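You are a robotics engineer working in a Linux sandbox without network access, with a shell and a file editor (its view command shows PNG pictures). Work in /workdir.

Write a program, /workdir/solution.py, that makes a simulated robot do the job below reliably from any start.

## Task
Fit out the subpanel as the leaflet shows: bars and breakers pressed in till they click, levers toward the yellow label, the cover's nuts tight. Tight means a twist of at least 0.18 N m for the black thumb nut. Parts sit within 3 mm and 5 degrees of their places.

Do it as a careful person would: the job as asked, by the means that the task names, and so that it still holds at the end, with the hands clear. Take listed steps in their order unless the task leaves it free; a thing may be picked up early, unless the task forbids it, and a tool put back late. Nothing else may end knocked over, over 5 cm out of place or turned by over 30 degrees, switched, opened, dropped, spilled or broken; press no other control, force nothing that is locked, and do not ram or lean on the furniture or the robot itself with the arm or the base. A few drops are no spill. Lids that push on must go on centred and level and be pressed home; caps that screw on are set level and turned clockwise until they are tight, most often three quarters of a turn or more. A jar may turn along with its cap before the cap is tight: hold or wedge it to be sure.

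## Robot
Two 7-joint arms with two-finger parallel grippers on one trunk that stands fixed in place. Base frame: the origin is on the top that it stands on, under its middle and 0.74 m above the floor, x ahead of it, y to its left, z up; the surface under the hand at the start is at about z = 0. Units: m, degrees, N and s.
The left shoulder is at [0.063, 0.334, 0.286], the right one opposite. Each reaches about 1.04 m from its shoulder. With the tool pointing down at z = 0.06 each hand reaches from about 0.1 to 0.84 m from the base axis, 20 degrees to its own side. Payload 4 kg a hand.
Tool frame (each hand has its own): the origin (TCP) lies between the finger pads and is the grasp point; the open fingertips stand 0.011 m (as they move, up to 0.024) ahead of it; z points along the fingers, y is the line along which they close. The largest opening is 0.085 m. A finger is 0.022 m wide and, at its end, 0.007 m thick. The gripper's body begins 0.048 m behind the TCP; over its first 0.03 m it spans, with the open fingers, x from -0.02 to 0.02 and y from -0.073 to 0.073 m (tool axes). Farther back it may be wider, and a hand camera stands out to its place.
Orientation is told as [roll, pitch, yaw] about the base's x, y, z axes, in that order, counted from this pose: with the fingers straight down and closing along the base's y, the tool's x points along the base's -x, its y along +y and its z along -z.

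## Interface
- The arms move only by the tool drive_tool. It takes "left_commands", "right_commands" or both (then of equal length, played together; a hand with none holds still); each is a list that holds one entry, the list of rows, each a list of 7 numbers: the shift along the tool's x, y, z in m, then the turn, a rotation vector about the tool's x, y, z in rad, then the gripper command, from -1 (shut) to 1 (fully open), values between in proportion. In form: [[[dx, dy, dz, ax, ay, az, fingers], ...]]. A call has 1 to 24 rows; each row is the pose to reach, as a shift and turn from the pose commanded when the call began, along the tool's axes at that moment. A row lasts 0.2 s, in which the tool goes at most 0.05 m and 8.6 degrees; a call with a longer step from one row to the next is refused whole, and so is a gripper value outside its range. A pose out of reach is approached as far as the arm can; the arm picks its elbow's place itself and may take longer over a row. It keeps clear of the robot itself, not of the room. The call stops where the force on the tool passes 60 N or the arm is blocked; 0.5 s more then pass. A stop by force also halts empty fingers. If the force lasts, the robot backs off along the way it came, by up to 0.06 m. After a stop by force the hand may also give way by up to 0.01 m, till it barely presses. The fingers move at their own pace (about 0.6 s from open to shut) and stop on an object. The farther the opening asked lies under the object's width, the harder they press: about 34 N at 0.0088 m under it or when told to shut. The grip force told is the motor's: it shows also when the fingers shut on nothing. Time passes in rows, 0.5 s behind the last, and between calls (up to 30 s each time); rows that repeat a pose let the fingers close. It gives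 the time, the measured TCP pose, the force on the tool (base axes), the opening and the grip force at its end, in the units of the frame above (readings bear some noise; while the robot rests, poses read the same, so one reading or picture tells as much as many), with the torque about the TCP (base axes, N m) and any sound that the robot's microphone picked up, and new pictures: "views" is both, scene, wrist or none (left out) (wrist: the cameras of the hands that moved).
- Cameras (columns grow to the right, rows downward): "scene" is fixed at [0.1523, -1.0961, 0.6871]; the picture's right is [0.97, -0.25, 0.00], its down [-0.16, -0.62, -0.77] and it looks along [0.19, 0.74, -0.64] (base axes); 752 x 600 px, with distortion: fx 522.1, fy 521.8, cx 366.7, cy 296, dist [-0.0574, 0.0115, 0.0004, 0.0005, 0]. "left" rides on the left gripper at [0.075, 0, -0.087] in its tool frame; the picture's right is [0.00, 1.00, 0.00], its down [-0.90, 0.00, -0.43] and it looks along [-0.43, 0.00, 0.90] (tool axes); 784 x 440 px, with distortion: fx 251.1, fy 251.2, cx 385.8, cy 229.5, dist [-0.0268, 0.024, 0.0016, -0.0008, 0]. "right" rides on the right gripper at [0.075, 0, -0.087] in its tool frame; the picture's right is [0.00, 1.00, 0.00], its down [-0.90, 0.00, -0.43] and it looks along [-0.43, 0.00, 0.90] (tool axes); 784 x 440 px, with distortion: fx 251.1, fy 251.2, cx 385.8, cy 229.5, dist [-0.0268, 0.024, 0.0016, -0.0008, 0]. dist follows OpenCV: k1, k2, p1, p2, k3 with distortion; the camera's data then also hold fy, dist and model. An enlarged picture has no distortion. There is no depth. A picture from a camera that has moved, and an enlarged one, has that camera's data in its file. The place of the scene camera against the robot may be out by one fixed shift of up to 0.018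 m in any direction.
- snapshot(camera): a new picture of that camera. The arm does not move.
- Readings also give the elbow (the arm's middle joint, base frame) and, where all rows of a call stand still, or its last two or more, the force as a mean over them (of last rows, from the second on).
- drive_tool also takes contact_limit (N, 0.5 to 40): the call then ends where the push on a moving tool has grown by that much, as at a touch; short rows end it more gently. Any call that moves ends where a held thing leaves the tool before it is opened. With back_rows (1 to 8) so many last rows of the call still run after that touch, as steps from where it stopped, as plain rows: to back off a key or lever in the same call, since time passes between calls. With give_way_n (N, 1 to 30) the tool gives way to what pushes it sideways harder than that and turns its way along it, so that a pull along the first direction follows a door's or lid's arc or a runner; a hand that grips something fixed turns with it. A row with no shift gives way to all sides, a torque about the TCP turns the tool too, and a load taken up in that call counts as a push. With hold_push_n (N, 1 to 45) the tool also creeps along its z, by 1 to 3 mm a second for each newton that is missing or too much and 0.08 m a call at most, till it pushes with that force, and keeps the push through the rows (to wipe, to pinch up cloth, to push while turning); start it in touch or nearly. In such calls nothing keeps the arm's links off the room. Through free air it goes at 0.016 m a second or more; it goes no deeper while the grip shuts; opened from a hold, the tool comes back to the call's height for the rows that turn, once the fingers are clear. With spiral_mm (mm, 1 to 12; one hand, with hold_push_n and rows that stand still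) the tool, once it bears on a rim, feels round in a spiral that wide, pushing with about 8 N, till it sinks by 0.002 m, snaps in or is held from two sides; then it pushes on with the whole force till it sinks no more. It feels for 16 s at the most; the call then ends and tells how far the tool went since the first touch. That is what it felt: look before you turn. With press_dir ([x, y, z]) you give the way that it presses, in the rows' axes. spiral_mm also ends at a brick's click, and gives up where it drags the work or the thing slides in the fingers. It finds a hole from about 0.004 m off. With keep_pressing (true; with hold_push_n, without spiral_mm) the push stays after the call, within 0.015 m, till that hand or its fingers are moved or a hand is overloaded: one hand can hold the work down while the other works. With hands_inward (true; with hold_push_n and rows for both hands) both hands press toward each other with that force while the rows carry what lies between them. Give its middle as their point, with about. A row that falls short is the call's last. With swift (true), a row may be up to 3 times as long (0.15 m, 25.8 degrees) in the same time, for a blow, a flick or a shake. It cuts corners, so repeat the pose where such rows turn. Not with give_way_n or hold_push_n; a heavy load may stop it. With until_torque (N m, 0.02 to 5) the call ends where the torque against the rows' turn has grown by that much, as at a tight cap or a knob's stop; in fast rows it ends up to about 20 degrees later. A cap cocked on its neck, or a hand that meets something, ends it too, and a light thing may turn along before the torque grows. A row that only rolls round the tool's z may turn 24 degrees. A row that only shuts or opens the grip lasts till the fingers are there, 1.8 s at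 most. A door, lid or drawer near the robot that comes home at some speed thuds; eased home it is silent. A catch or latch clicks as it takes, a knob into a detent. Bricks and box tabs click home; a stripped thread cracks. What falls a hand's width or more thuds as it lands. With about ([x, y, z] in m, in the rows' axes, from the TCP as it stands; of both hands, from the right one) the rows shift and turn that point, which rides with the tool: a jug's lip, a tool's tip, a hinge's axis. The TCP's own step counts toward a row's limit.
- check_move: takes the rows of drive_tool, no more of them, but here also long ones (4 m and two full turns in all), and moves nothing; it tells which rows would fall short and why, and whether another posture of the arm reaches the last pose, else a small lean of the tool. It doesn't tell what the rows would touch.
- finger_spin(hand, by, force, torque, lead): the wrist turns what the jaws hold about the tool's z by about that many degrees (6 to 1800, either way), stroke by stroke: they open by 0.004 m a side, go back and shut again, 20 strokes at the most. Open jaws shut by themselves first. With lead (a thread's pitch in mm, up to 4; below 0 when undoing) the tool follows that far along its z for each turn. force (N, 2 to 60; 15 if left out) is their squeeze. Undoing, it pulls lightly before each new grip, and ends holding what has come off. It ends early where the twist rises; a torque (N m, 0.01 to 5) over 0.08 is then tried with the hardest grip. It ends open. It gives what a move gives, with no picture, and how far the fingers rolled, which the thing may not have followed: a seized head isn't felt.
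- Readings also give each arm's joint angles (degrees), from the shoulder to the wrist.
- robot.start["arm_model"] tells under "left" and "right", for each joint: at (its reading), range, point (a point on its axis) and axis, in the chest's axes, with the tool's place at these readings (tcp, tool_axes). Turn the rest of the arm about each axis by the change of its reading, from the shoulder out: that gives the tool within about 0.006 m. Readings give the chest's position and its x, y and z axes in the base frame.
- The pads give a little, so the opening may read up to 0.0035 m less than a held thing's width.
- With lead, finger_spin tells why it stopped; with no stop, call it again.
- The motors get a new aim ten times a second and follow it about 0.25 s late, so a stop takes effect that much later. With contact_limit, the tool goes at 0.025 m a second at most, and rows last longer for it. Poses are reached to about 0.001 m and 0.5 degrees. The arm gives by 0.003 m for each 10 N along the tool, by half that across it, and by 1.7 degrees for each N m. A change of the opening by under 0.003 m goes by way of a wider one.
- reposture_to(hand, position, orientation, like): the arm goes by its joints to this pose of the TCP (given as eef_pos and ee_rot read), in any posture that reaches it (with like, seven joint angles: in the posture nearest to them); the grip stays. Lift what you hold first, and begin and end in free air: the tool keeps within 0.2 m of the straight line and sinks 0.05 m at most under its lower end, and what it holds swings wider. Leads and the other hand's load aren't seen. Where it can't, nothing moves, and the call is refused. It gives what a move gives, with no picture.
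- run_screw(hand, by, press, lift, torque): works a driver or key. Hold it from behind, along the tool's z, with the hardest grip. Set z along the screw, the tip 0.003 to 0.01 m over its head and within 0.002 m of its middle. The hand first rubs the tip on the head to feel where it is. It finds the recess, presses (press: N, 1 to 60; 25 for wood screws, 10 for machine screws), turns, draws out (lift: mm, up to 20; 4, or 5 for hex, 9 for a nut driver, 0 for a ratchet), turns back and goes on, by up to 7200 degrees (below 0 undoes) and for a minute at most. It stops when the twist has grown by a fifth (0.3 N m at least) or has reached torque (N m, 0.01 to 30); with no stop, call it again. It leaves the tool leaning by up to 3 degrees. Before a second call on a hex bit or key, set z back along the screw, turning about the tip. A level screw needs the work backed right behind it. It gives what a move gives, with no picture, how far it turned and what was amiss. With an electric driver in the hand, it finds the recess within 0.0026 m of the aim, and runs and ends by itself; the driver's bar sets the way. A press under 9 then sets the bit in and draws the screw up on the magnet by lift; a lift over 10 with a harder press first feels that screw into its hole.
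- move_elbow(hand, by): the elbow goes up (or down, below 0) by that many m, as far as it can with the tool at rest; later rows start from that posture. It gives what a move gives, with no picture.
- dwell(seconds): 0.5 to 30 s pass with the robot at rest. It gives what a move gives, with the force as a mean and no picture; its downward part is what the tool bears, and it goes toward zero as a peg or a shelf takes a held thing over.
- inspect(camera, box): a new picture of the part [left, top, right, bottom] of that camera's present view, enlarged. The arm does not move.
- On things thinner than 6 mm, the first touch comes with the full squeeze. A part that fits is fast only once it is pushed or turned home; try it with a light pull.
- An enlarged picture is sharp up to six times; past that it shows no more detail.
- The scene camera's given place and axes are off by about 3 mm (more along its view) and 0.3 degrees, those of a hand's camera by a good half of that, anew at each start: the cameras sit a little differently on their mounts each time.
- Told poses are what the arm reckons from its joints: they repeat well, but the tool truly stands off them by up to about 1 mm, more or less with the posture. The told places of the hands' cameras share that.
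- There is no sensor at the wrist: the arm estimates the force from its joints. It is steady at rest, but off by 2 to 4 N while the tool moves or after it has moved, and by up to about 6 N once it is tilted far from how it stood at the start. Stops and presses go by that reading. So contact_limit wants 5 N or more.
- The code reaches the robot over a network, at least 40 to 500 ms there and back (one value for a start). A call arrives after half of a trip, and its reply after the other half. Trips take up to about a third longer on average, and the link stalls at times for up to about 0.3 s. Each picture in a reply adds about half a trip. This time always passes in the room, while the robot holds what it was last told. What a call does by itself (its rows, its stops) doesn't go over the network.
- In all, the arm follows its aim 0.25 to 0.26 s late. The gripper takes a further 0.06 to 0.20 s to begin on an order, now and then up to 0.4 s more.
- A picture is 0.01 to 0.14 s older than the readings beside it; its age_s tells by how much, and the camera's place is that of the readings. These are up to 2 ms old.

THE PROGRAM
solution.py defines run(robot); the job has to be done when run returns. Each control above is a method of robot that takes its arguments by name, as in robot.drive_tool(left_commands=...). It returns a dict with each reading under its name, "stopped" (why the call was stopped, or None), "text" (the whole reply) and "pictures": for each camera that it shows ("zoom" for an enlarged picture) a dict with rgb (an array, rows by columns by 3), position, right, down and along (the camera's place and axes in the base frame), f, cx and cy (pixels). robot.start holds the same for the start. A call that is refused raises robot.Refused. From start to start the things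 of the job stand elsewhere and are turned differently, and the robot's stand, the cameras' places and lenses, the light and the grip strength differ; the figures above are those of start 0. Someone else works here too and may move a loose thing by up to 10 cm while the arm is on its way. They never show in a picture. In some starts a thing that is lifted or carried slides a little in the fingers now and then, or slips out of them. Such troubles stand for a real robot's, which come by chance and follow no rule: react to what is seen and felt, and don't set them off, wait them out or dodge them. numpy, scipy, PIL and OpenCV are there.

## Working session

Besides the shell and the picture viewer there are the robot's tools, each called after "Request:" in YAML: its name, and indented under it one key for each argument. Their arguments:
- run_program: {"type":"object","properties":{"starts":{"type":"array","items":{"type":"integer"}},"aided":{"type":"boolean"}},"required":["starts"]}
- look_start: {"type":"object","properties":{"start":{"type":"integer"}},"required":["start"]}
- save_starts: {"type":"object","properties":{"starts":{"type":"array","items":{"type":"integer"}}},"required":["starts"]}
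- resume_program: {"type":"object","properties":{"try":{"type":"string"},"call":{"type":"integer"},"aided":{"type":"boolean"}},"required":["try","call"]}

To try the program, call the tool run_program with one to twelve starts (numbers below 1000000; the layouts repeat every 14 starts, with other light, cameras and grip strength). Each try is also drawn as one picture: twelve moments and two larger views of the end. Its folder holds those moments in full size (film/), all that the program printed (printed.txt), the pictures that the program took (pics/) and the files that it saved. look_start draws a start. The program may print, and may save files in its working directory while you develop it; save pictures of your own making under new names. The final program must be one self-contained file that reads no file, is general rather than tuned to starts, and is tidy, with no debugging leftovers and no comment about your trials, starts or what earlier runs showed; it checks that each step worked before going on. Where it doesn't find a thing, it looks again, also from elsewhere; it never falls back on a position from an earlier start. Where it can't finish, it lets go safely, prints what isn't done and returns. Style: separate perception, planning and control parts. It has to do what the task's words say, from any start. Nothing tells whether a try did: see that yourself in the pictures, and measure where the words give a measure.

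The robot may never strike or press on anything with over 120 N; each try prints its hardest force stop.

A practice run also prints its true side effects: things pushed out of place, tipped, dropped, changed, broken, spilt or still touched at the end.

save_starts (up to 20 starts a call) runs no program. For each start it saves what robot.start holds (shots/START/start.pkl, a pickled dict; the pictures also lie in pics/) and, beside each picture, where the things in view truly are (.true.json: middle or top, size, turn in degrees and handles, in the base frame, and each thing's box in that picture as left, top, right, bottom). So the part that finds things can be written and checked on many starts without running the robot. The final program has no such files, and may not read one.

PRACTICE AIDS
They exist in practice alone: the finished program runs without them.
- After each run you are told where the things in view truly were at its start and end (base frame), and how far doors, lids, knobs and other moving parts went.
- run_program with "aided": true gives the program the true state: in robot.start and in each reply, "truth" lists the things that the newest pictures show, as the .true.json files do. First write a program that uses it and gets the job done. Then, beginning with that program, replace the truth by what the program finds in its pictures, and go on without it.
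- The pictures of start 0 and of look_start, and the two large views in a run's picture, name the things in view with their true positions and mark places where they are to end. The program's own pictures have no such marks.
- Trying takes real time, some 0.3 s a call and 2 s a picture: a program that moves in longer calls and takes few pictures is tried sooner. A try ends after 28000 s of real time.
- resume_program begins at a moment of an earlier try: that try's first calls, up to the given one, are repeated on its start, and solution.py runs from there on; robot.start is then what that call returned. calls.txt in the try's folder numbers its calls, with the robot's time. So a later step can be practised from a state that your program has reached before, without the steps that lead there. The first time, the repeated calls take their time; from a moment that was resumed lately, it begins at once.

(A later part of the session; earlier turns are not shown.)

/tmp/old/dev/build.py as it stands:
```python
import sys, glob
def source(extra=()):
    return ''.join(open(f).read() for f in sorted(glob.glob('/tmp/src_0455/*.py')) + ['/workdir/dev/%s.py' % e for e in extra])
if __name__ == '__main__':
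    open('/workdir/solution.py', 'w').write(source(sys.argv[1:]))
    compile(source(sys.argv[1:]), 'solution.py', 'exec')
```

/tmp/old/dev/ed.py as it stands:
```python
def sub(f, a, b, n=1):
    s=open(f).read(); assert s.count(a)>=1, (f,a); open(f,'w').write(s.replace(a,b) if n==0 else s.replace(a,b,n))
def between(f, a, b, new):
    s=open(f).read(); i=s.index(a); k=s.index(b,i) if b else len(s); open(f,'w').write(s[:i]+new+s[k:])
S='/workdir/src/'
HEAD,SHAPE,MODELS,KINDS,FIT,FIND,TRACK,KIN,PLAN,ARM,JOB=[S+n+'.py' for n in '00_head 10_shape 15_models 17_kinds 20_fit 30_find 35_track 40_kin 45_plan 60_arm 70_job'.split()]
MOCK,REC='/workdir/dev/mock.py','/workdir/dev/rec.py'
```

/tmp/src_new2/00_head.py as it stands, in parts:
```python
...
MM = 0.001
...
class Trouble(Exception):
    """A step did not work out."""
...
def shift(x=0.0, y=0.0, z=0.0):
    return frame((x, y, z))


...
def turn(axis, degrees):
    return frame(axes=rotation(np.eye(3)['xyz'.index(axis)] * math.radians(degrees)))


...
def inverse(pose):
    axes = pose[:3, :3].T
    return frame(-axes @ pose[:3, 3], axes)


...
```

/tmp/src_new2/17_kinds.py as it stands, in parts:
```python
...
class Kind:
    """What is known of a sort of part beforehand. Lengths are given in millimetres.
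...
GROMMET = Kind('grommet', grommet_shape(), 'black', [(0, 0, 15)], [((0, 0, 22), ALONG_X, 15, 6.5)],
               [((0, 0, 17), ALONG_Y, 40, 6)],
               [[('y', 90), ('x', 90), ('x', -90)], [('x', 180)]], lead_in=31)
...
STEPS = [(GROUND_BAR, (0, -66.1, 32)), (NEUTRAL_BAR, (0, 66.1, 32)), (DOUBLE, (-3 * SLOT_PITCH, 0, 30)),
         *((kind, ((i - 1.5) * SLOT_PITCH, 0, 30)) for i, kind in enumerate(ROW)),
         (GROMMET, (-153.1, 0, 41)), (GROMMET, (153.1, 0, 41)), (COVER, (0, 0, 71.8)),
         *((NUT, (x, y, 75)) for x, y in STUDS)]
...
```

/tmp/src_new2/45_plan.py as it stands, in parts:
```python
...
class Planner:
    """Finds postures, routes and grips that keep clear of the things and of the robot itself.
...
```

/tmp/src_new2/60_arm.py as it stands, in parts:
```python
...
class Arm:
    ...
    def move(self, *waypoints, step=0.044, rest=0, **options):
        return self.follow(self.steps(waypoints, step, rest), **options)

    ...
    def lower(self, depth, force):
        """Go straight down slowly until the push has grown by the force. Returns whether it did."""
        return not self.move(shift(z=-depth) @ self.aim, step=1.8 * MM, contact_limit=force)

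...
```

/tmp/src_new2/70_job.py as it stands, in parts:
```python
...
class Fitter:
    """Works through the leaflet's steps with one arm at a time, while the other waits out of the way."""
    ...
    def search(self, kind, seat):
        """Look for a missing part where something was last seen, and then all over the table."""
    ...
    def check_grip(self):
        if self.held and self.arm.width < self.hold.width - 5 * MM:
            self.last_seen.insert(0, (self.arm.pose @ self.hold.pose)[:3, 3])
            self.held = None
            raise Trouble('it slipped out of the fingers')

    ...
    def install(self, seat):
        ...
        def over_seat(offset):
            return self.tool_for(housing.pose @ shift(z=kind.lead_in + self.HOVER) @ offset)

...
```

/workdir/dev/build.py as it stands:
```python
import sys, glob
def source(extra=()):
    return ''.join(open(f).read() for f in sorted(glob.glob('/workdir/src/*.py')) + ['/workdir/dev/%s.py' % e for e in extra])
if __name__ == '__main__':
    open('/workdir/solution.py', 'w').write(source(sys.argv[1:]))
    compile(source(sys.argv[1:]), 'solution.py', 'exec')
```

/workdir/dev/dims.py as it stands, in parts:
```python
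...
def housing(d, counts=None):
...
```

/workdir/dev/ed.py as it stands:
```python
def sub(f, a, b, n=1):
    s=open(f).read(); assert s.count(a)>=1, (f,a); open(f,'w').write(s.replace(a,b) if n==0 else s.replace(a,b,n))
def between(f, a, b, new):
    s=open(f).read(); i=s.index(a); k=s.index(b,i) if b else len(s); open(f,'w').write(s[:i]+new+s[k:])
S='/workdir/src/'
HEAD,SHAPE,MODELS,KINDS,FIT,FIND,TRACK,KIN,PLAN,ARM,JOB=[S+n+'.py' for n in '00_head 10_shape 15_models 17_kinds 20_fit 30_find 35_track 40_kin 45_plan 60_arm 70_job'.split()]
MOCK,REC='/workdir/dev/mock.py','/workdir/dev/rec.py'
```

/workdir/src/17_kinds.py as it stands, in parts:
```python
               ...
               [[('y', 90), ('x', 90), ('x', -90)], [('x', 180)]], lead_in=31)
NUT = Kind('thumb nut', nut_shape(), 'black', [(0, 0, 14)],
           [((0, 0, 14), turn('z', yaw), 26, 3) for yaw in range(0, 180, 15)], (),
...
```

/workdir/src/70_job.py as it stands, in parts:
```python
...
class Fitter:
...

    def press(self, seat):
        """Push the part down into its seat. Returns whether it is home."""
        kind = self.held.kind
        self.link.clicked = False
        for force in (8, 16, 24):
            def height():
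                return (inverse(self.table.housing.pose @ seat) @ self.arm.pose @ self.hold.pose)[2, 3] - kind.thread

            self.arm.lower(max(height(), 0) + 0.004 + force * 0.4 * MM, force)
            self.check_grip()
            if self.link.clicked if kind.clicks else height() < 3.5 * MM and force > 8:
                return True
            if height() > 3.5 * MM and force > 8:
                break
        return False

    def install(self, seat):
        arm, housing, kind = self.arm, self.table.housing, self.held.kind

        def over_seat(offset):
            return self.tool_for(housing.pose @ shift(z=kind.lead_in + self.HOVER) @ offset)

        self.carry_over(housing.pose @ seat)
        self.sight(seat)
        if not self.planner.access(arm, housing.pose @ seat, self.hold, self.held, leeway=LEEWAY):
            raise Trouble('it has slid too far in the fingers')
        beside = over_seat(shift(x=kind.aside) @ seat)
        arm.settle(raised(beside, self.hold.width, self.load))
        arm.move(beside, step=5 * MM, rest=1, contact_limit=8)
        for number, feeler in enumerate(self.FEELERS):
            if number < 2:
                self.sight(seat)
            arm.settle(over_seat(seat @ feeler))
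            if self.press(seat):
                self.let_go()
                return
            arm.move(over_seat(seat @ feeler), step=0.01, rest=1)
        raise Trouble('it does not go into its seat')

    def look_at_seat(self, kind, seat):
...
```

```bash
cd /workdir; cut -c1-190 runs/036_start4/printed.txt | head -90; cat /tmp/mock_*.txt | grep -v "'seat'" | tail; ls runs/036_start4/pics | tail -20
```

```text
 809 c2 == grommet ('left', '[188.7 218.2 11.1 | 172.0 90.0 -167.6]', 'relay [275.0 -40.5 0.0 | 0.0 0.0 30.0]', 'hold 18 cost 78') (1.4s)
 812 c4    resting p69 [188.5 218.0 10.8 | 165.8 90.0 -173.9] d [0.4 -0.0 -0.3 | 0.0 -0.0 0.0] 0.97 
 819 c7    closer p70 [189.0 218.2 11.5 | 153.5 90.0 173.9] d [-0.7 0.0 0.6 | -0.0 0.0 0.0] 0.98 
 825 c11      drive_tool 7 stopped: stopped in row 12 (left hand): the force on the tool changed by as muc | heard: None | F [-0.4, -0.4, 1.3] z 34.7 w 52.5 
grommet: the fingers met something
 827 c12 == grommet ('left', '[189.0 218.2 11.5 | 153.5 90.0 173.9]', 'relay [275.0 -40.5 0.0 | 0.0 0.0 30.0]', 'hold 18 cost 128') (1.4s)
 830 c14    resting p71 [188.6 217.9 10.8 | 153.5 90.0 173.9] d [0.7 -0.2 -0.5 | 0.0 -0.0 -0.0] 0.97 
 836 c17    closer p72 [188.9 218.3 11.3 | 139.1 89.9 159.4] d [-0.5 0.2 0.4 | -0.0 0.0 0.0] 0.98 
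 842 c21      drive_tool 7 stopped: stopped in row 12 (left hand): the force on the tool changed by as muc | heard: None | F [-1.2, -0.9, -0.5] z 34.3 w 52.5 
grommet: the fingers met something
solution.py:2335: UserWarning: Gimbal lock detected. Setting third angle to zero since it is not possible to uniquely determine all angles.
  s = say(r, *a, **k)
 845 c22 == grommet ('right', '[188.9 218.3 11.3 | 139.1 89.9 159.4]', 'relay [262.0 -33.0 8.3 | 30.0 90.0 0.0]', 'hold 35 cost 135') (22.3s)
 882 c29    resting p73 [190.1 218.1 11.4 | 139.8 89.9 160.0] d [-0.1 -0.6 1.0 | 0.2 0.0 0.0] 0.96 
grommet: it lies otherwise than it seemed
 882 c29 == grommet ('right', '[190.1 218.1 11.4 | 139.8 89.9 160.0]', 'relay [262.0 -33.0 8.3 | 30.0 90.0 0.0]', 'hold 36 cost 131') (22.0s)
 907 c32    resting p74 [190.0 218.1 11.5 | 138.6 89.9 158.8] d [-0.2 0.0 -0.0 | 0.0 -0.0 -0.0] 0.96 
 914 c35    closer p75 [190.2 218.2 11.2 | 135.9 89.9 156.1] d [0.3 0.1 0.2 | 0.0 -0.0 0.0] 0.98 
 924 c41    picked w 40.0 (40.0) off [-0.3 0.0 -0.3 | 0.0 0.0 0.0] 
 927 c44    held p76 [-0.0 0.3 -0.4 | -0.1 0.2 0.1] 0.92 
 937 c48      drive_tool 6 stopped: stopped in row 9 (right hand): the force on the tool changed by as muc | heard: None | F [-0.8, 1.4, -0.5] z 28.4 w 40.0 
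 941 c50 == grommet ('right', '[262.0 -33.0 8.3 | 30.0 90.0 0.0]', 'relay [257.0 -76.5 0.0 | 0.0 0.0 -60.0]', 'hold 22 cost 98') (2.0s)
 951 c54    resting p77 [261.2 -32.4 6.2 | 73.3 90.0 43.2] d [2.1 0.1 -1.0 | 0.0 -0.0 0.0] 0.96 (1.1s)
 958 c57    closer p78 [261.1 -32.5 6.1 | -176.9 90.0 153.0] d [0.0 -0.0 -0.0 | 0.0 0.0 -0.0] 0.98 
 969 c63    picked w 40.0 (40.0) off [-0.3 0.0 0.4 | 0.0 0.0 0.0] (1.5s)
 978 c67    held p79 [-1.8 -0.0 -0.2 | -0.1 0.0 0.3] 0.89 
 988 c71      drive_tool 6 stopped: stopped in row 10 (right hand): the force on the tool changed by as mu | heard: None | F [-2.2, 1.3, 0.6] z 33.4 w 40.0 
 991 c73 == grommet ('left', '[257.0 -76.5 0.0 | 0.0 0.0 -60.0]', 'seat', 'hold 2 cost 37') 
1009 c80    resting p80 [256.5 -76.2 -1.0 | 0.0 -0.0 -59.8] d [-0.5 -0.3 -1.0 | 0.0 -0.0 0.2] 0.87 
1016 c83    closer p81 [256.0 -76.4 -0.7 | 0.0 -0.0 -59.8] d [-0.1 -0.5 0.3 | -0.0 -0.0 0.0] 0.91 
1026 c89    picked w 15.1 (15.0) off [0.1 -0.0 0.5 | 0.0 0.0 0.0] 
1031 c92    held p82 [0.5 -0.2 -0.0 | 0.1 0.3 -0.2] 0.77 
1031 c92    housing p82 [-0.7 -1.0 0.0 | -0.0 -0.0 0.1] 0.87 
1038 c97    held p83 [0.6 -0.2 0.0 | 0.1 0.3 -0.2] 0.82 
1038 c97    housing p83 [-0.0 -0.0 -0.3 | -0.0 -0.0 0.1] 0.80 
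1046 c101      drive_tool 8 stopped: stopped in row 23 (left hand): the force on the tool changed by as muc | heard: None | F [-0.6, 1.4, -0.3] z 84.7 w 15.1 
1048 c102      drive_tool 16 stopped: stopped in row 7 (left hand): the force on the tool changed by as much | heard: None | F [-2.0, 0.5, -0.8] z 84.6 w 15.1 
1048 c102    press False at [0.1 -0.3 3.9 | -0.4 -0.1 -0.2] 
1050 c104    held p84 [0.7 -0.5 0.1 | 0.1 0.4 -0.1] 0.83 
1050 c104    housing p84 [0.1 -0.3 -0.2 | -0.0 -0.0 0.1] 0.79 
1059 c108      drive_tool 8 stopped: stopped in row 22 (left hand): the force on the tool changed by as muc | heard: None | F [-2.8, 0.2, 0.7] z 84.5 w 15.1 
1061 c109      drive_tool 16 stopped: stopped in row 8 (left hand): the force on the tool changed by as much | heard: None | F [-1.3, 0.9, 0.1] z 84.4 w 15.1 
1061 c109    press False at [-0.2 -0.3 3.8 | -0.1 -0.1 0.2] 
1071 c114      drive_tool 8 stopped: stopped in row 23 (left hand): the force on the tool changed by as muc | heard: None | F [-1.6, 1.8, 0.0] z 84.7 w 15.1 
1073 c115      drive_tool 16 stopped: stopped in row 9 (left hand): the force on the tool changed by as much | heard: None | F [-1.1, 0.3, -0.2] z 84.7 w 15.1 
1073 c115    press False at [0.2 -0.3 4.1 | -0.1 -0.1 0.2] 
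1083 c120      drive_tool 8 stopped: stopped in row 23 (left hand): the force on the tool changed by as muc | heard: None | F [-1.6, -0.5, 0.6] z 84.4 w 15.1 
1085 c121      drive_tool 16 stopped: stopped in row 8 (left hand): the force on the tool changed by as much | heard: None | F [-1.4, 0.4, 1.2] z 84.4 w 15.1 
1085 c121    press False at [-0.6 -0.1 3.8 | -0.2 0.1 -0.5] 
1095 c126      drive_tool 8 stopped: stopped in row 23 (left hand): the force on the tool changed by as muc | heard: None | F [-2.0, 1.5, 0.6] z 84.2 w 15.1 
1097 c127      drive_tool 16 stopped: stopped in row 8 (left hand): the force on the tool changed by as much | heard: None | F [-3.4, 1.9, 0.3] z 84.2 w 15.1 
1097 c127    press False at [0.3 0.3 3.6 | 0.2 0.2 0.1] 
1107 c132      drive_tool 8 stopped: stopped in row 23 (left hand): the force on the tool changed by as muc | heard: None | F [-0.3, 0.7, 1.1] z 84.3 w 15.1 
1110 c133      drive_tool 16 stopped: stopped in row 8 (left hand): the force on the tool changed by as much | heard: None | F [-2.3, -0.2, 0.3] z 84.3 w 15.1 
1110 c133    press False at [-0.2 -0.4 3.7 | 0.2 0.2 0.1] 
1119 c138      drive_tool 8 stopped: stopped in row 23 (left hand): the force on the tool changed by as muc | heard: None | F [-1.7, 1.8, 0.2] z 84.2 w 15.1 
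1122 c139      drive_tool 16 stopped: stopped in row 9 (left hand): the force on the tool changed by as much | heard: None | F [-1.4, 0.1, 1.1] z 84.2 w 15.1 
1122 c139    press False at [0.3 -0.2 3.6 | 0.0 -0.1 0.3] 
1132 c144      drive_tool 8 stopped: stopped in row 23 (left hand): the force on the tool changed by as muc | heard: None | F [-1.2, 3.0, -0.5] z 84.5 w 15.1 
1134 c145      drive_tool 16 stopped: stopped in row 8 (left hand): the force on the tool changed by as much | heard: None | F [-0.7, 1.0, -1.1] z 84.5 w 15.1 
1134 c145    press False at [0.2 -0.5 3.9 | 0.0 -0.1 -0.2] 
1141 c150      drive_tool 8 stopped: stopped in row 8 (left hand): the force on the tool changed by as much | heard: None | F [-1.4, 0.7, 0.6] z 111.2 w 15.1 
1143 c151      drive_tool 16 stopped: stopped in row 8 (left hand): the force on the tool changed by as much | heard: None | F [-3.1, -0.4, -0.9] z 111.3 w 15.1 
1143 c151    press False at [2.4 -0.2 30.7 | 0.1 0.1 0.1] 
1149 c156      drive_tool 8 stopped: stopped in row 7 (left hand): the force on the tool changed by as much | heard: None | F [-0.6, 0.1, -0.2] z 111.1 w 15.1 
1151 c157      drive_tool 16 stopped: stopped in row 8 (left hand): the force on the tool changed by as much | heard: None | F [-1.4, -1.3, 0.5] z 111.1 w 15.1 
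1151 c157    press False at [-2.3 -0.4 30.5 | 0.1 0.1 -0.4] 
1157 c162      drive_tool 8 stopped: stopped in row 8 (left hand): the force on the tool changed by as much | heard: None | F [-1.4, 1.4, -1.1] z 111.2 w 15.1 
1162 c163      drive_tool 16 stopped: stopped in row 23 (left hand): the force on the tool changed by as muc | heard: None | F [-1.9, -1.2, -0.4] z 84.1 w 15.1 
1162 c163    press True at [-0.1 0.8 3.5 | -0.1 -0.1 0.1] 
1165 c166    housing p85 [-0.4 0.0 0.1 | -0.0 0.0 -0.1] 0.90 
1165 c166    seat look p85 0.80 
1165 c166    in seat p85 [0.1 -0.3 0.7 | -0.1 0.2 0.2] 
grommet: it lies otherwise than it seemed
grommet: it lies otherwise than it seemed
   920 grommet ('left', 'relay [374.0 -61.5 0.0 | 0.00 0.00 90.00]', 'hold 10 cost 54') 3.2s
grommet: it lies otherwise than it seemed
   936 grommet ('left', 'relay [221.0 10.5 0.0 | 0.00 0.00 150.00]', 'hold 9 cost 53') 2.4s
   !! t=940 moved grommet to [198.5 264.4 39.7 | -85.78 8.21 -49.62]
grommet: it is not where it was
grommet: it is not where it was
Stopped: the grommet could not be fitted. Not done: grommet, cover, thumb nut, thumb nut.
== layout 9 done 10 sim 978 calls 505 pics 128 real 277 ['moved green bar to [358.2 482.8 4.0 | 0.00 0.00 156.60]', 'slid [-2.6 -0.0 -0.2 | 0.00 0.94 0.00]', 'slid [3.5 -0.0 0.8 | 0.00 -0.31 0.00]', 'dropped green breaker from 0.130', 'moved green breaker to [151.7 505.4 24.9 | -5.60 90.00 0.00]', 'slid [-1.4 -0.0 0.1 | 0.00 -2.44 0.00]', 'moved green breaker to [600.0 451.5 0.2 | -0.23 -0.09 100.03]', 'slid [-0.2 -0.0 -0.9 | 0.00 -6.10 0.00]', 'dropped blue breaker from 0.131', 'slid [0.4 -0.0 -1.0 | 0.00 -3.60 0.00]', 'moved grommet to [464.9 599.2 0.0 | 0.00 0.00 63.84]', 'dropped grommet from 0.130', 'moved grommet to [194.7 275.2 39.7 | -85.78 8.21 -49.62]', 'moved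 grommet to [189.8 248.4 39.7 | -85.78 8.21 -49.62]', 'moved grommet to [198.5 264.4 39.7 | -85.78 8.21 -49.62]']
470_zoom.json
470_zoom.png
480_zoom.json
480_zoom.png
484_zoom.json
484_zoom.png
494_zoom.json
494_zoom.png
508_zoom.json
508_zoom.png
511_zoom.json
511_zoom.png
520_zoom.json
520_zoom.png
525_zoom.json
525_zoom.png
532_zoom.json
532_zoom.png
596_zoom.json
596_zoom.png
```

View /workdir/runs/036_start4/film.png

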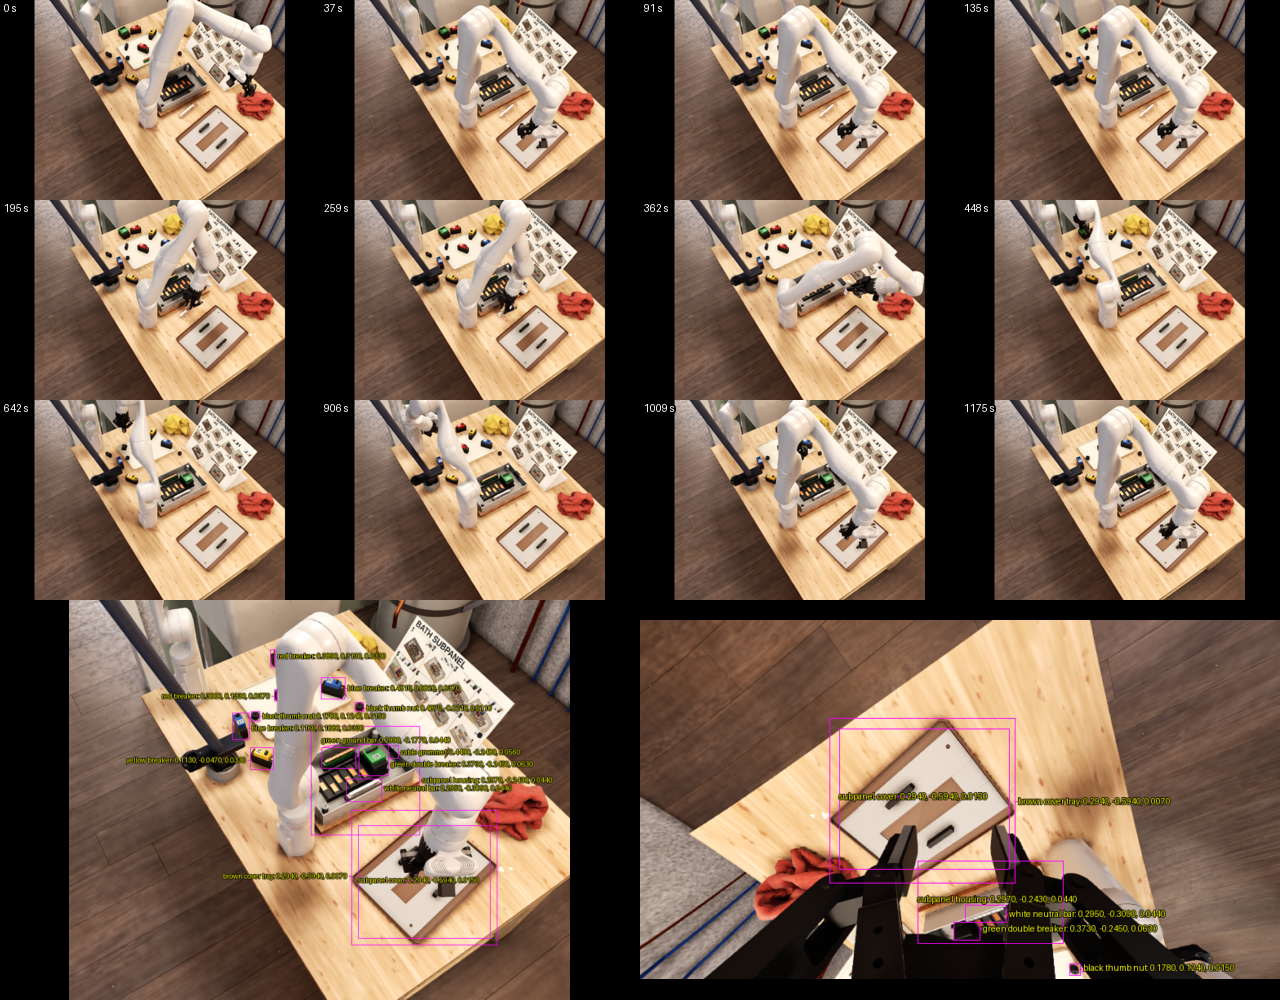

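```bash
cd /workdir; sed -n '/def grommet_shape/,/^def nut_shape/p' src/15_models.py; cat src/35_track.py; python3 - <<'E'
import cv2, numpy as np
ims=[cv2.imread(f'runs/036_start4/pics/{n}_zoom.png') for n in (484,494,508,511,520,525,532,596)]
ims=[cv2.resize(i,(640,360)) for i in ims]
g=np.vstack([np.hstack(ims[i:i+2]) for i in range(0,8,2)])
g=(255*(g/255.)**0.55).astype('uint8')
cv2.imwrite('/tmp/v.png',g)
E
```

```text
def grommet_shape():
    cheeks = [box('black', (side * 2.55, side * 7.6), 40.2, (0, 30)) for side in (-1, 1)]
    rings = [box('black', (side * 7.6, side * 8.3), 16, (8, 22)) for side in (-1, 1)]
    return Shape(cheeks + rings + [box('black', 5.1, 30, (4.5, 30))], 1.5)


def nut_shape():


# ======================================================================================================================
# Perception: following things closely
# ======================================================================================================================

# A part that is seen within this distance of where it was expected has not been moved.
STAYING = 8 * MM


def calibrate(pictures, housing, others):
    """Fit the housing and the camera's place on its hand together, from pictures taken with the hand turned about.

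    Each picture alone shows the housing off by the camera's error, which turns with the hand: that gives a first guess.
    """
    pictures[0].fix[:] = 0
    fits = [settle_on([picture], housing.shape, [housing.pose], others, reach=14, turn_reach=3) for picture in pictures]
    equations = np.vstack([fit.score ** 2 * np.c_[np.eye(3, 2), -p.told[:3, :3], fit.pose[:3, 3] - TABLE_LEVEL * UP]
                           for fit, p in zip(fits, pictures)] + [0.1 * np.eye(3, 6, 2)])
    x, y, *pictures[0].fix[:3] = np.linalg.lstsq(equations[:, :5], equations[:, 5], rcond=None)[0]
    guess = standing(x, y, TABLE_LEVEL, yaw_of(max(fits, key=lambda fit: fit.score).pose))
    return refine(pictures, housing.shape, guess, spreads(5, 5, 0.01, 0.01, 0.01, 3), others,
                  reaches=(3, 2, 1, 0.7, 0.6), camera_spread=spreads(2, 2, 3, 0.3, 0.3, 0.3))


def refit_housing(picture, housing, others, point):
    """The housing as it stands now, most exact at the given point."""
    def from_guess(pose):
        return refine([picture], housing.shape, pose, spreads(2, 2, 0.7, 0.1, 0.1, 0.7), others, frame(point))

    fit = from_guess(housing.pose)
    if fit.score < 0.7:
        wide = from_guess(vote([picture], housing.shape, housing.pose, twists(x=(12, 1.5), y=(12, 1.5), rz=(4, 0.5)),
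                               others).pose)
        fit = wide if wide.score > fit.score + 0.12 else fit
    return fit


def refit_resting(picture, part, others):
    """A loose part from close by. Where it is not clear how it lies, the other ways are tried too."""
    if part.askew:
        found = fit_askew([picture], part.kind, part.pose, others)
        rival = askew_at([Surprises(picture, others)], part.kind, carry(found.pose, part.kind.patches.mean(0)), others)
        return rival if rival.score > found.score + 0.06 else found
    kind, found, rivals = part.kind, seen_again(picture, part, others), []
    if found.score < 0.85:
        rivals.append(judged(picture, kind, settle_on([picture], kind.shape, [found.pose], others, reach=28), others))
    if found.score < {COVER: 0, GROMMET: 0.86, NUT: 1}.get(kind, 0.6) or tilt_of(part.pose) > 15:
        pixel = picture.project(carry(found.pose, kind.patches.mean(0)))
        rivals.append(part_on_ray(picture, kind, pixel, kind.rests, others))
    return along_bar(picture, max([found, *rivals], key=lambda thing: thing.score + 0.04 * (thing is found)), others)


def refit_closer(earlier, picture, part, others):
    """A loose part from just above. If it has stayed where the earlier picture showed it, both pictures count."""
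    found = along_bar(picture, seen_again(picture, part, others), others)
    spread = ASKEW_SPREAD if part.askew else spreads(3, 3, 3, 0.1, 0.1, 3)
    fits = (refine([earlier, picture], part.shape, pose, spread, others) for pose in (part.pose, found.pose))
    stayed = judged(picture, part.kind, max(fits, key=lambda fit: fit.score), others)
    return found if distance(found.pose, part.pose) > STAYING and found.score > stayed.score else stayed


def refit_seated(picture, kind, seated, others):
    """A part that should be at this pose in the housing. A nut may still be anywhere on its stud."""
    if not kind.thread:
        return refine([picture], kind.shape, seated, spreads(1, 1, 1, 1, 1, 1), others)
    guess = vote([picture], kind.shape, seated @ shift(z=3 * MM), twists(x=(5, 1), y=(5, 1), z=(6, 3)), others)
    return refine([picture], kind.shape, guess.pose, spreads(2, 2, 4, 0.1, 0.1, 0.1), others)


def refit_held(picture, shape, taken, latest, others):
    """A part's pose in the tool's frame, given how it was taken and how it was last seen.

    It can slide between the pads, though hardly upward, and turn about the line along which they close.
    Of two fits that are about as good, the one that needs the smaller slide is believed.
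    """
    tool = picture.tool

    def merit(fit):
        slide = inverse(tool) @ fit.pose @ inverse(taken)
        size = math.hypot(np.linalg.norm(slide[[0, 2], 3]) / MM, math.degrees(rotation_vector(slide[:3, :3])[1]) / 2)
        return fit.score - 0.012 * size - 0.03 * max(0, -slide[2, 3] / MM - 1)

    kept = [refine([picture], shape, tool @ hold, spreads(0.7, 0.7, 0.4, 0.5, 0.8, 0.8), others, tool)
            for hold in (taken, latest)]
    guesses = [vote([picture], shape, tool @ shift(z=sunk * MM) @ taken, twists(x=(7, 0.5), ry=(12, 1)), others, tool)
               for sunk in np.arange(0, 15, 2.5)]
    slid = [refine([picture], shape, guess.pose, spreads(1, 0.7, 1, 0.5, 2, 1), others, tool, (1.5, 1, 0.7, 0.6))
            for guess in guesses]
    fit = max(kept + slid, key=lambda fit: merit(fit) + 0.03 * any(fit is other for other in kept))
    return Fit(inverse(tool) @ fit.pose, fit.score)
```

View /tmp/v.png

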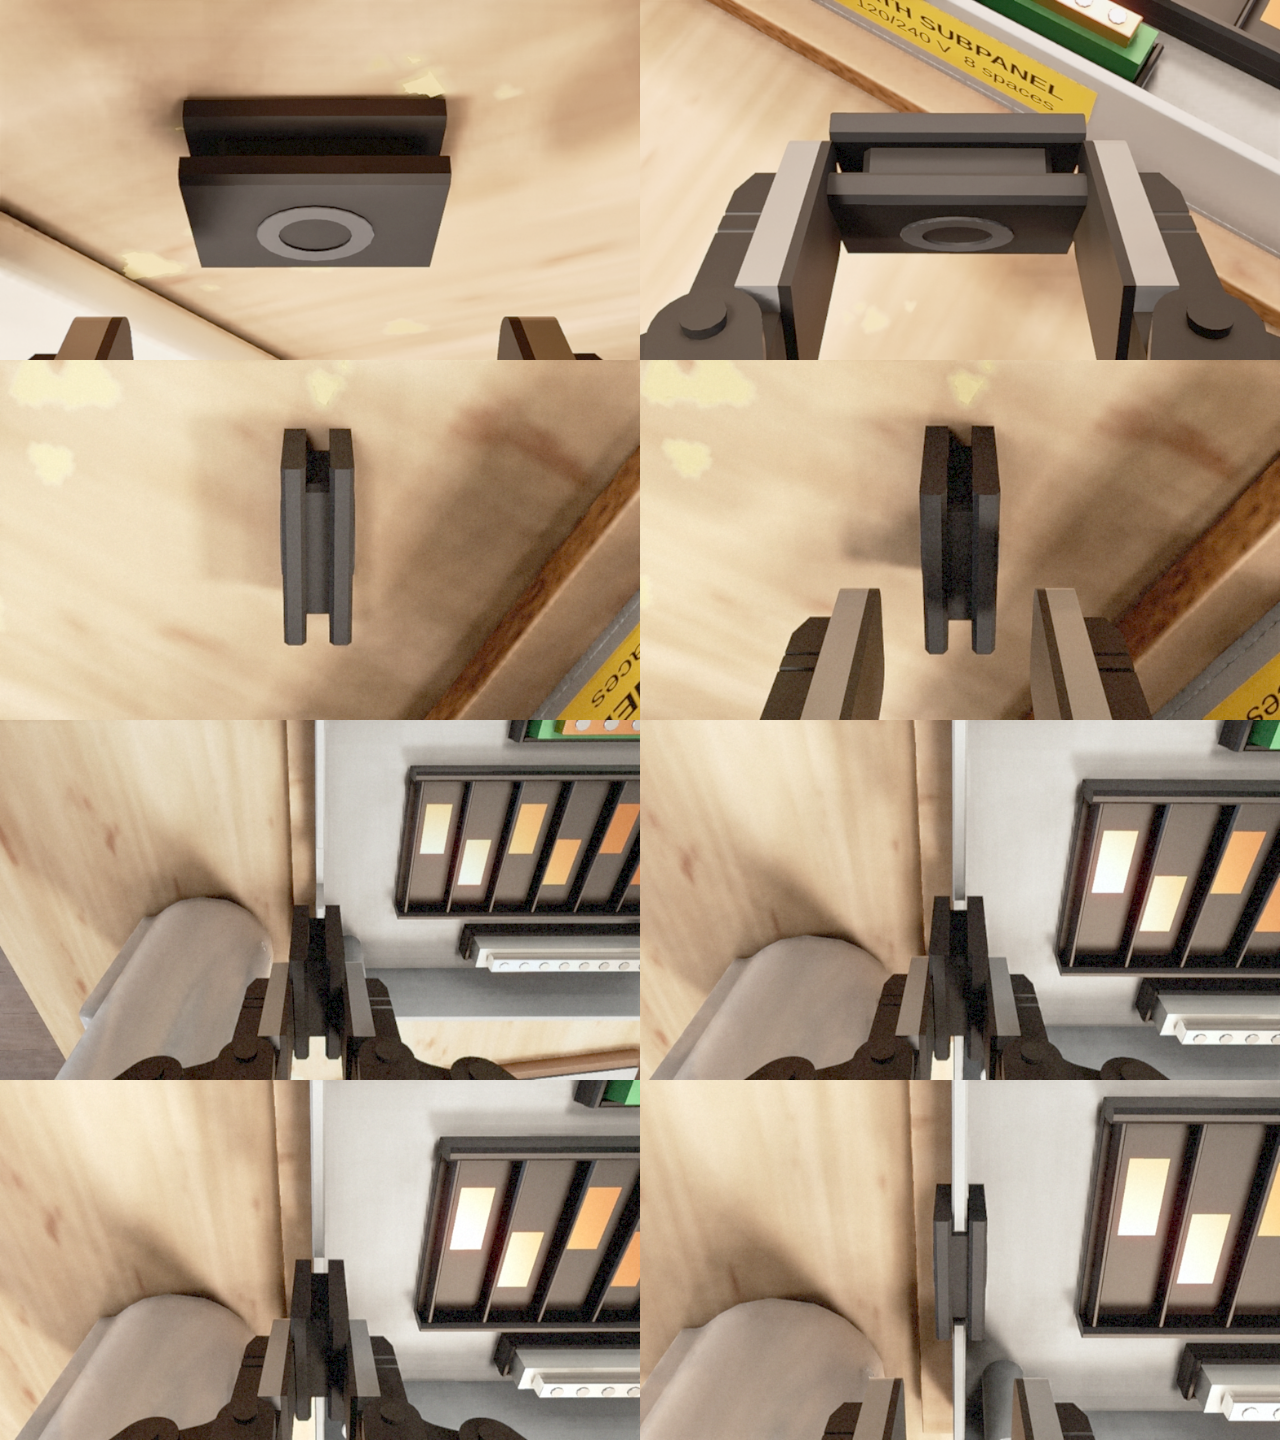

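```bash
cd /workdir; python3 - <<'E'
import glob,re,collections
d=collections.defaultdict(list)
for f in sorted(glob.glob('runs/0[23]*/printed.txt')):
    kind=None
    for l in open(f):
        m=re.search(r'== (.*?) \(',l)
        if m: kind=m.group(1)
        m=re.search(r'press (True|False) at \[(\S+) (\S+) (\S+) ',l)
        if m and kind in('grommet','cover','thumb nut'): d[kind,m.group(1)].append((float(m.group(4)),f[5:16]))
for k,v in d.items():
    v.sort(); print(k,len(v),[x[0] for x in v[:3]],v[-6:])
E
cat /tmp/mock_2.txt | grep -v "'seat'" | tail -5 | cut -c1-600;  grep -v "'seat'" /tmp/mock_9.txt | cut -c1-160 | tail -50 | head -30
```

```text
('cover', 'True') 30 [-2.0, -2.0, -1.7] [(-0.4, '029_start75'), (-0.3, '029_start78'), (-0.2, '025_start59'), (-0.2, '035_start21'), (-0.1, '028_start60'), (0.3, '021_start4/')]
('thumb nut', 'True') 51 [-5.5, 1.7, 2.1] [(7.2, '029_start74'), (7.2, '032_start3/'), (7.9, '030_start81'), (8.9, '025_start56'), (9.0, '035_start14'), (9.3, '028_start56')]
('grommet', 'True') 52 [-2.4, -1.8, -1.8] [(-0.0, '024_start56'), (-0.0, '029_start78'), (0.0, '030_start82'), (-0.0, '035_start21'), (0.1, '029_start77'), (3.5, '036_start4/')]
('thumb nut', 'False') 186 [10.0, 10.6, 10.6] [(20.9, '024_start62'), (21.0, '024_start60'), (21.0, '024_start62'), (21.1, '024_start60'), (21.1, '024_start62'), (24.5, '024_start62')]
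('grommet', 'False') 10 [3.6, 3.6, 3.7] [(3.8, '036_start4/'), (3.9, '036_start4/'), (3.9, '036_start4/'), (4.1, '036_start4/'), (30.5, '036_start4/'), (30.7, '036_start4/')]
   !! t=1577 dropped thumb nut from 0.128
      lies at [256.5 -24.3 0.0 | 0.00 0.00 -118.69]
thumb nut: it slipped out of the fingers
The subpanel is fitted out.
== layout 2 done 14 sim 1738 calls 915 pics 167 real 319 ['dropped green bar from 0.131', 'moved red breaker to [343.6 362.2 4.0 | 0.00 0.00 166.34]', 'hand on red breaker (limit 7)', 'slid [4.5 -0.0 1.6 | 0.00 -1.83 0.00]', 'dropped green breaker from 0.127', 'slid [-0.3 -0.0 -1.8 | 0.00 1.15 0.00]', 'moved yellow breaker to [470.2 464.5 4.0 | 0.00 0.00 -112.70]', 'moved red breaker to [254.9 747.6 0.0 | 0.00 0.00 5.69]', 'slid [-1.5 -0.0 1.2 | 0.00 -0.29 0.00]', 'slid [-0.8 -0.0 -0.8 | 0.00 0.55 0.00]', 'dropped red breaker from 0.131', 'slid [-0.2 0.0 3.7 | 0.00 -0.04 0.00]', 'dropped red b
   !! t=256 moved green breaker to [600.0 451.5 0.2 | -0.23 -0.09 100.03]
green breaker: it is not where it was
   !! t=453 slid [-0.2 -0.0 -0.9 | 0.00 -6.10 0.00]
   !! t=518 dropped blue breaker from 0.131
      lies at [191.8 199.7 37.5 | -90.00 0.00 -117.16]
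blue breaker: it slipped out of the fingers
   521 blue breaker ('right', 'relay [176.0 100.5 0.0 | 0.00 0.00 30.00]', 'hold 12 cost 43') 3.7s
   !! t=590 slid [0.4 -0.0 -1.0 | 0.00 -3.60 0.00]
   !! t=658 moved grommet to [464.9 599.2 0.0 | 0.00 0.00 63.84]
grommet: it is not where it was
   702 grommet ('left', 'relay [221.0 118.5 0.0 | 0.00 0.00 90.00]', 'hold 4 cost 36') 2.3s
   !! t=727 dropped grommet from 0.130
      lies in the housing at [-53.1 -137.4 39.7 | -85.78 8.21 37.38] [252.0 215.9 39.7 | -85.78 8.21 -49.62]
grommet: it slipped out of the fingers
   730 grommet ('left', 'relay [221.0 109.5 0.0 | 0.00 0.00 150.00]', 'hold 8 cost 50') 11.3s
grommet: it is not where it was
   758 grommet ('right', 'relay [221.0 109.5 0.0 | 0.00 0.00 90.00]', 'hold 6 cost 54') 11.7s
grommet: it lies otherwise than it seemed
   777 grommet ('right', 'relay [221.0 109.5 0.0 | 0.00 0.00 90.00]', 'hold 8 cost 43') 2.7s
grommet: it has been moved
   784 grommet None 11.7s
grommet: none is in sight and within reach
   804 grommet ('right', 'relay [221.0 109.5 0.0 | 0.00 0.00 90.00]', 'hold 6 cost 31') 9.7s
grommet: it lies otherwise than it seemed
   808 grommet ('right', 'relay [221.0 109.5 0.0 | 0.00 0.00 90.00]', 'hold 7 cost 39') 11.9s
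   !! t=809 moved grommet to [194.7 275.2 39.7 | -85.78 8.21 -49.62]
grommet: it is not where it was
grommet: it is not where it was
grommet: it lies otherwise than it seemed
   819 grommet ('left', 'relay [374.0 -61.5 0.0 | 0.00 0.00 120.00]', 'hold 10 cost 49') 3.8s
```

```bash
cd /workdir/dev; python3 - <<'E'
from ed import *
between(JOB, "    def press(self, seat):", "    def install(self, seat):", '''    def height_over(self, seat):
        """How far the held part still has to be pushed down."""
        return (inverse(self.table.housing.pose @ seat) @ self.arm.pose @ self.hold.pose)[2, 3] - self.held.kind.thread

    def press(self, seat):
        """Push the part down into its seat. Returns whether it is home."""
        kind = self.held.kind
        self.link.clicked = False
        for force in (8, 16, 24):
            self.arm.lower(max(self.height_over(seat), 0) + 0.004 + force * 0.4 * MM, force)
            self.check_grip()
            down = self.height_over(seat) < (2.2 if kind is GROMMET else 3.5) * MM
            if self.link.clicked if kind.clicks else down and force > 8:
                return True
            if not down and force > 8:
                break
        return False

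''')
sub(JOB, """            arm.move(over_seat(seat @ feeler), step=0.01, rest=1)
        raise Trouble('it does not go into its seat')
""", """            # A grommet looks much the same upside down, but then stops short by the depth of its groove.
            upside_down = kind is GROMMET and number > 0 and self.height_over(seat) < 6 * MM
            arm.move(over_seat(seat @ feeler), step=0.01, rest=1)
            if upside_down:
                self.held.pose, self.taken = self.held.pose @ GROMMET_FLIP, self.hold.pose @ GROMMET_FLIP
                self.hold = self.hold._replace(pose=self.taken)
                raise Trouble('it is upside down')
        raise Trouble('it does not go into its seat')
""")
sub(KINDS, """NUT = Kind('thumb nut'""", """GROMMET_FLIP = shift(z=30 * MM) @ turn('x', 180)
NUT = Kind('thumb nut'""")
E
awk 'length>120' ../src/*.py; grep -n "" mock.py | sed -n '1,12p;/__main__/,$p' | cut -c1-220; grep -n "GROMMET" mock.py | cut -c1-220; tail -32 mock.py | cut -c1-220
```

```text
1:import sys; sys.path.insert(0, '/workdir/dev')
2:from lib import *
3:LEAF = {0:(0.672,-0.202,-86),1:(0.681,0.111,-90),2:(0.674,0.192,-86),3:(0.59,0.168,-89),4:(0.639,-0.199,-92),5:(0.628,0.198,-88),6:(0.689,0.152,-91),7:(0.659,0.124,-82),8:(0.682,0.103,-92),9:(0.681,0.172,-92),10:(0.666
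4:SPAN = {0:(-0.87,0.38),10:(-0.87,0.38),4:(-0.81,0.44),3:(-0.41,0.84),5:(-0.41,0.84),13:(-0.56,0.68)}
5:class Refused(Exception): pass
6:class Mock:
7:    Refused = Refused
8:    def __init__(self, i, seed=0, trouble=0.0):
9:        self.rng = np.random.default_rng(seed); self.trouble = trouble
10:        self.start = start(i); self.t = 0; self.n = 0; self.pics = 0; self.heard = None; self.issues = []
11:        self.housing, self.parts = true_things(i)
12:        if i == 5: self.parts.append(Thing(GROMMET.shape, standing(0.093, 0.249, 0, 30), GROMMET))
158:if __name__ == '__main__':
159:    import os
160:    if os.environ.get('REC'):
161:        import lib; d = '/workdir/runs/mock' + os.environ['REC']; os.makedirs(d, exist_ok=True); os.chdir(d); exec(open('/workdir/dev/rec.py').read(), lib.__dict__)
162:    if os.environ.get('N'):
163:        _s0 = Fitter.do_step
164:        def _s(self):
165:            if len(STEPS) - len(self.steps) >= int(os.environ['N']): raise Trouble('enough')
166:            _s0(self)
167:        Fitter.do_step = _s
168:    if os.environ.get('DROP'):
169:        _p0 = Fitter.press; _dropped = set()
170:        def _p(self, seat):
171:            if (id(m), len(self.steps)) not in _dropped and str(len(STEPS) - len(self.steps)) in os.environ['DROP'].split(','):
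172:                _dropped.add((id(m), len(self.steps))); self.arm.move(shift(z=0.02) @ self.arm.aim); m.drop(self.arm.side); m.w[self.arm.side] = 0; self.arm.follow([self.arm.aim]); self.check_grip()
173:            return _p0(self, seat)
174:        Fitter.press = _p
175:        _ff = find_fallen
176:        def ff(*a):
177:            t0 = time.time(); r = _ff(*a); print('      fallen', r and (fmt(r.pose), round(r.score, 2)), '%.1fs' % (time.time() - t0)); return r
178:        import lib; lib.find_fallen = ff
179:    _tr = Planner.transfer
180:    def tr(self, kind, seat):
181:        t0 = time.time(); t = _tr(self, kind, seat)
182:        print('  %4.0f' % m.t, kind.name, t and (t.arm.side, 'seat' if t.place is None else 'relay ' + fmt(t.place), 'hold %.0f cost %.0f' % (t.hold.cost, t.cost)), '%.1fs' % (time.time() - t0), flush=True)
183:        return t
184:    Planner.transfer = tr
185:    import traceback
186:    _ds = Fitter.do_step
187:    def ds(self):
188:        try: _ds(self)
189:        except Trouble: raise
190:        except Exception: traceback.print_exc(); raise
191:    Fitter.do_step = ds
192:    for a in sys.argv[2:]:
193:        t0 = time.time(); print('layout', a, flush=True); m = Mock(int(a) % 14, int(a), float(sys.argv[1])); run(m)
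194:        print('== layout', a, 'done', len(m.done), 'sim %.0f calls %d pics %d real %.0f' % (m.t, m.n, m.pics, time.time() - t0), m.issues, flush=True)
12:        if i == 5: self.parts.append(Thing(GROMMET.shape, standing(0.093, 0.249, 0, 30), GROMMET))
        _s0 = Fitter.do_step
        def _s(self):
            if len(STEPS) - len(self.steps) >= int(os.environ['N']): raise Trouble('enough')
            _s0(self)
        Fitter.do_step = _s
    if os.environ.get('DROP'):
        _p0 = Fitter.press; _dropped = set()
        def _p(self, seat):
            if (id(m), len(self.steps)) not in _dropped and str(len(STEPS) - len(self.steps)) in os.environ['DROP'].split(','):
                _dropped.add((id(m), len(self.steps))); self.arm.move(shift(z=0.02) @ self.arm.aim); m.drop(self.arm.side); m.w[self.arm.side] = 0; self.arm.follow([self.arm.aim]); self.check_grip()
            return _p0(self, seat)
        Fitter.press = _p
        _ff = find_fallen
        def ff(*a):
            t0 = time.time(); r = _ff(*a); print('      fallen', r and (fmt(r.pose), round(r.score, 2)), '%.1fs' % (time.time() - t0)); return r
        import lib; lib.find_fallen = ff
    _tr = Planner.transfer
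    def tr(self, kind, seat):
        t0 = time.time(); t = _tr(self, kind, seat)
        print('  %4.0f' % m.t, kind.name, t and (t.arm.side, 'seat' if t.place is None else 'relay ' + fmt(t.place), 'hold %.0f cost %.0f' % (t.hold.cost, t.cost)), '%.1fs' % (time.time() - t0), flush=True)
        return t
    Planner.transfer = tr
    import traceback
    _ds = Fitter.do_step
    def ds(self):
        try: _ds(self)
        except Trouble: raise
        except Exception: traceback.print_exc(); raise
    Fitter.do_step = ds
    for a in sys.argv[2:]:
        t0 = time.time(); print('layout', a, flush=True); m = Mock(int(a) % 14, int(a), float(sys.argv[1])); run(m)
        print('== layout', a, 'done', len(m.done), 'sim %.0f calls %d pics %d real %.0f' % (m.t, m.n, m.pics, time.time() - t0), m.issues, flush=True)
```

```bash
cd /workdir/dev; python3 - <<'E'
from ed import *
sub(MOCK, "    _tr = Planner.transfer\n", """    if os.environ.get('FLIP'):
        _sv = Fitter.survey; _h0 = Fitter.height_over; _pr = Fitter.press; _cnt = [0]
        def _s2(self):
            _sv(self); self.steps = [STEPS[9]]
            g = next(p for p in m.parts if p.kind is GROMMET); _cnt[0] = 0
        def _p2(self, seat):
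            _cnt[0] += 1
            if _cnt[0] > 2: return _pr(self, seat)
            if _cnt[0] == 2:
                print('   flipping truth', [k for k in m.__dict__])
                part, rel = m.held[self.arm.side][:2] if isinstance(m.held, dict) else m.held[:2]
                rel[:] = rel @ GROMMET_FLIP
            return False
        Fitter.survey = _s2; Fitter.press = _p2
        Fitter.height_over = lambda self, seat: 3.8 * MM if _cnt[0] <= 2 else _h0(self, seat)
    _tr = Planner.transfer
""")
E
grep -n "held" mock.py | cut -c1-200 | head -12; FLIP=1 OMP_NUM_THREADS=1 timeout 100 python3 -W ignore mock.py 0 2 | cut -c1-250
```

```text
22:        self.w = {s: FULL_OPENING for s in self.chain}; self.held = {s: None for s in self.chain}
40:        pts = hand_points(self.tool[s], self.w[s]); h = self.held[s]
58:        if self.held[s]: self.held[s][0].pose = T @ self.held[s][1]
60:        part = self.held[s][0]; self.held[s] = None
81:        if self.held[s]:
93:                    self.held[s] = (p, inverse(T) @ p.pose if p in self.done else hold); self.w[s] = y.max() - y.min(); self.put(s, T); return
104:            if self.held[s] and self.held[s][0] in self.done and self.held[s][0].kind is NUT:
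105:                nut = self.held[s][0]; d = self.seat_of(nut); deg = -yaw_of(T @ inverse(A))
106:                off = np.linalg.norm((T @ self.held[s][1] - nut.pose)[:2, 3])
109:                nut.pose = shift(z=-deg / 360 * MM) @ nut.pose @ turn('z', -deg); self.tool[s] = T; self.held[s] = nut, inverse(T) @ nut.pose
125:        a, b = self.q[hand], np.radians(like); self.t += travel([a, b]); slip = self.held[hand] and self.rng.random() < self.trouble and self.held[hand][0].kind is not COVER
126:        if self.held[hand] and self.rng.random() < self.trouble:
layout 2
    40 grommet ('left', 'relay [113.0 85.5 0.0 | 0.00 0.00 60.00]', 'hold 3 cost 66') 3.0s
    65 grommet ('left', 'seat', 'hold 0 cost 16') 0.1s
   flipping truth ['rng', 'trouble', 'start', 't', 'n', 'pics', 'heard', 'issues', 'housing', 'parts', 'leaflet', 'span', 'label', 'tray', 'chain', 'q', 'tool', 'w', 'held', 'err', 'seated', 'done', 'last']
grommet: it is upside down
   121 grommet ('left', 'seat', 'hold 0 cost 17') 0.1s
The subpanel is fitted out.
== layout 2 done 1 sim 172 calls 90 pics 20 real 35 []
```

```bash
cd /workdir/dev; sed -i 's/self.steps = \[STEPS\[9\]\]/self.steps = [STEPS[9], STEPS[10]]/' mock.py; FLIP=1 OMP_NUM_THREADS=1 timeout 110 python3 -W ignore mock.py 0 2 | cut -c1-250; cd ..; python3 dev/build.py; cp solution.py /tmp/sol_037.py; python3 -m pyflakes solution.py 2>&1 | head; wc -l solution.py; grep -n "log(\|pickle\|open(" solution.py | head; pgrep -a python
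```

```text
layout 2
    40 grommet ('left', 'relay [113.0 85.5 0.0 | 0.00 0.00 60.00]', 'hold 3 cost 66') 2.8s
    65 grommet ('left', 'seat', 'hold 0 cost 16') 0.1s
   flipping truth ['rng', 'trouble', 'start', 't', 'n', 'pics', 'heard', 'issues', 'housing', 'parts', 'leaflet', 'span', 'label', 'tray', 'chain', 'q', 'tool', 'w', 'held', 'err', 'seated', 'done', 'last']
grommet: it is upside down
   121 grommet ('left', 'seat', 'hold 0 cost 17') 0.1s
   164 grommet None 0.8s
grommet: none is in sight and within reach
   169 grommet ('left', 'relay [113.0 85.5 0.0 | 0.00 0.00 0.00]', 'hold 3 cost 51') 1.5s
   209 grommet ('right', 'seat', 'hold 0 cost 41') 0.0s
   239 grommet ('right', 'seat', 'hold 0 cost 9') 0.0s
   !! t=274 part on housing (limit 8)
   !! t=275 part on housing (limit 16)
grommet: it is upside down
   305 grommet ('right', 'relay [253.0 -15.0 20.1 | 90.00 0.00 60.00]', 'hold 34 cost 122') 8.4s
   352 grommet ('right', 'relay [266.0 -22.5 0.0 | 0.00 0.00 0.00]', 'hold 8 cost 48') 1.3s
   408 grommet ('right', 'seat', 'hold 0 cost 11') 0.1s
The subpanel is fitted out.
== layout 2 done 2 sim 456 calls 226 pics 44 real 63 ['part on housing (limit 8)', 'part on housing (limit 16)']
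python3.13: No module named pyflakes
2295 solution.py
501:        return np.ascontiguousarray(np.log(self.smooth + np.float32(8)).transpose(2, 0, 1))
752:    return -np.log(picture.smooth[..., 2] + np.float32(25))
1868:    def go_and_open(self, arm, joints):
1890:                    self.go_and_open(self.arm, station(self.arm, y))
1925:        self.go_and_open(view.arm, view.joints)
1963:            self.go_and_open(arm, view.joints)
2014:        self.go_and_open(arm, access(np.inf).joints)
```

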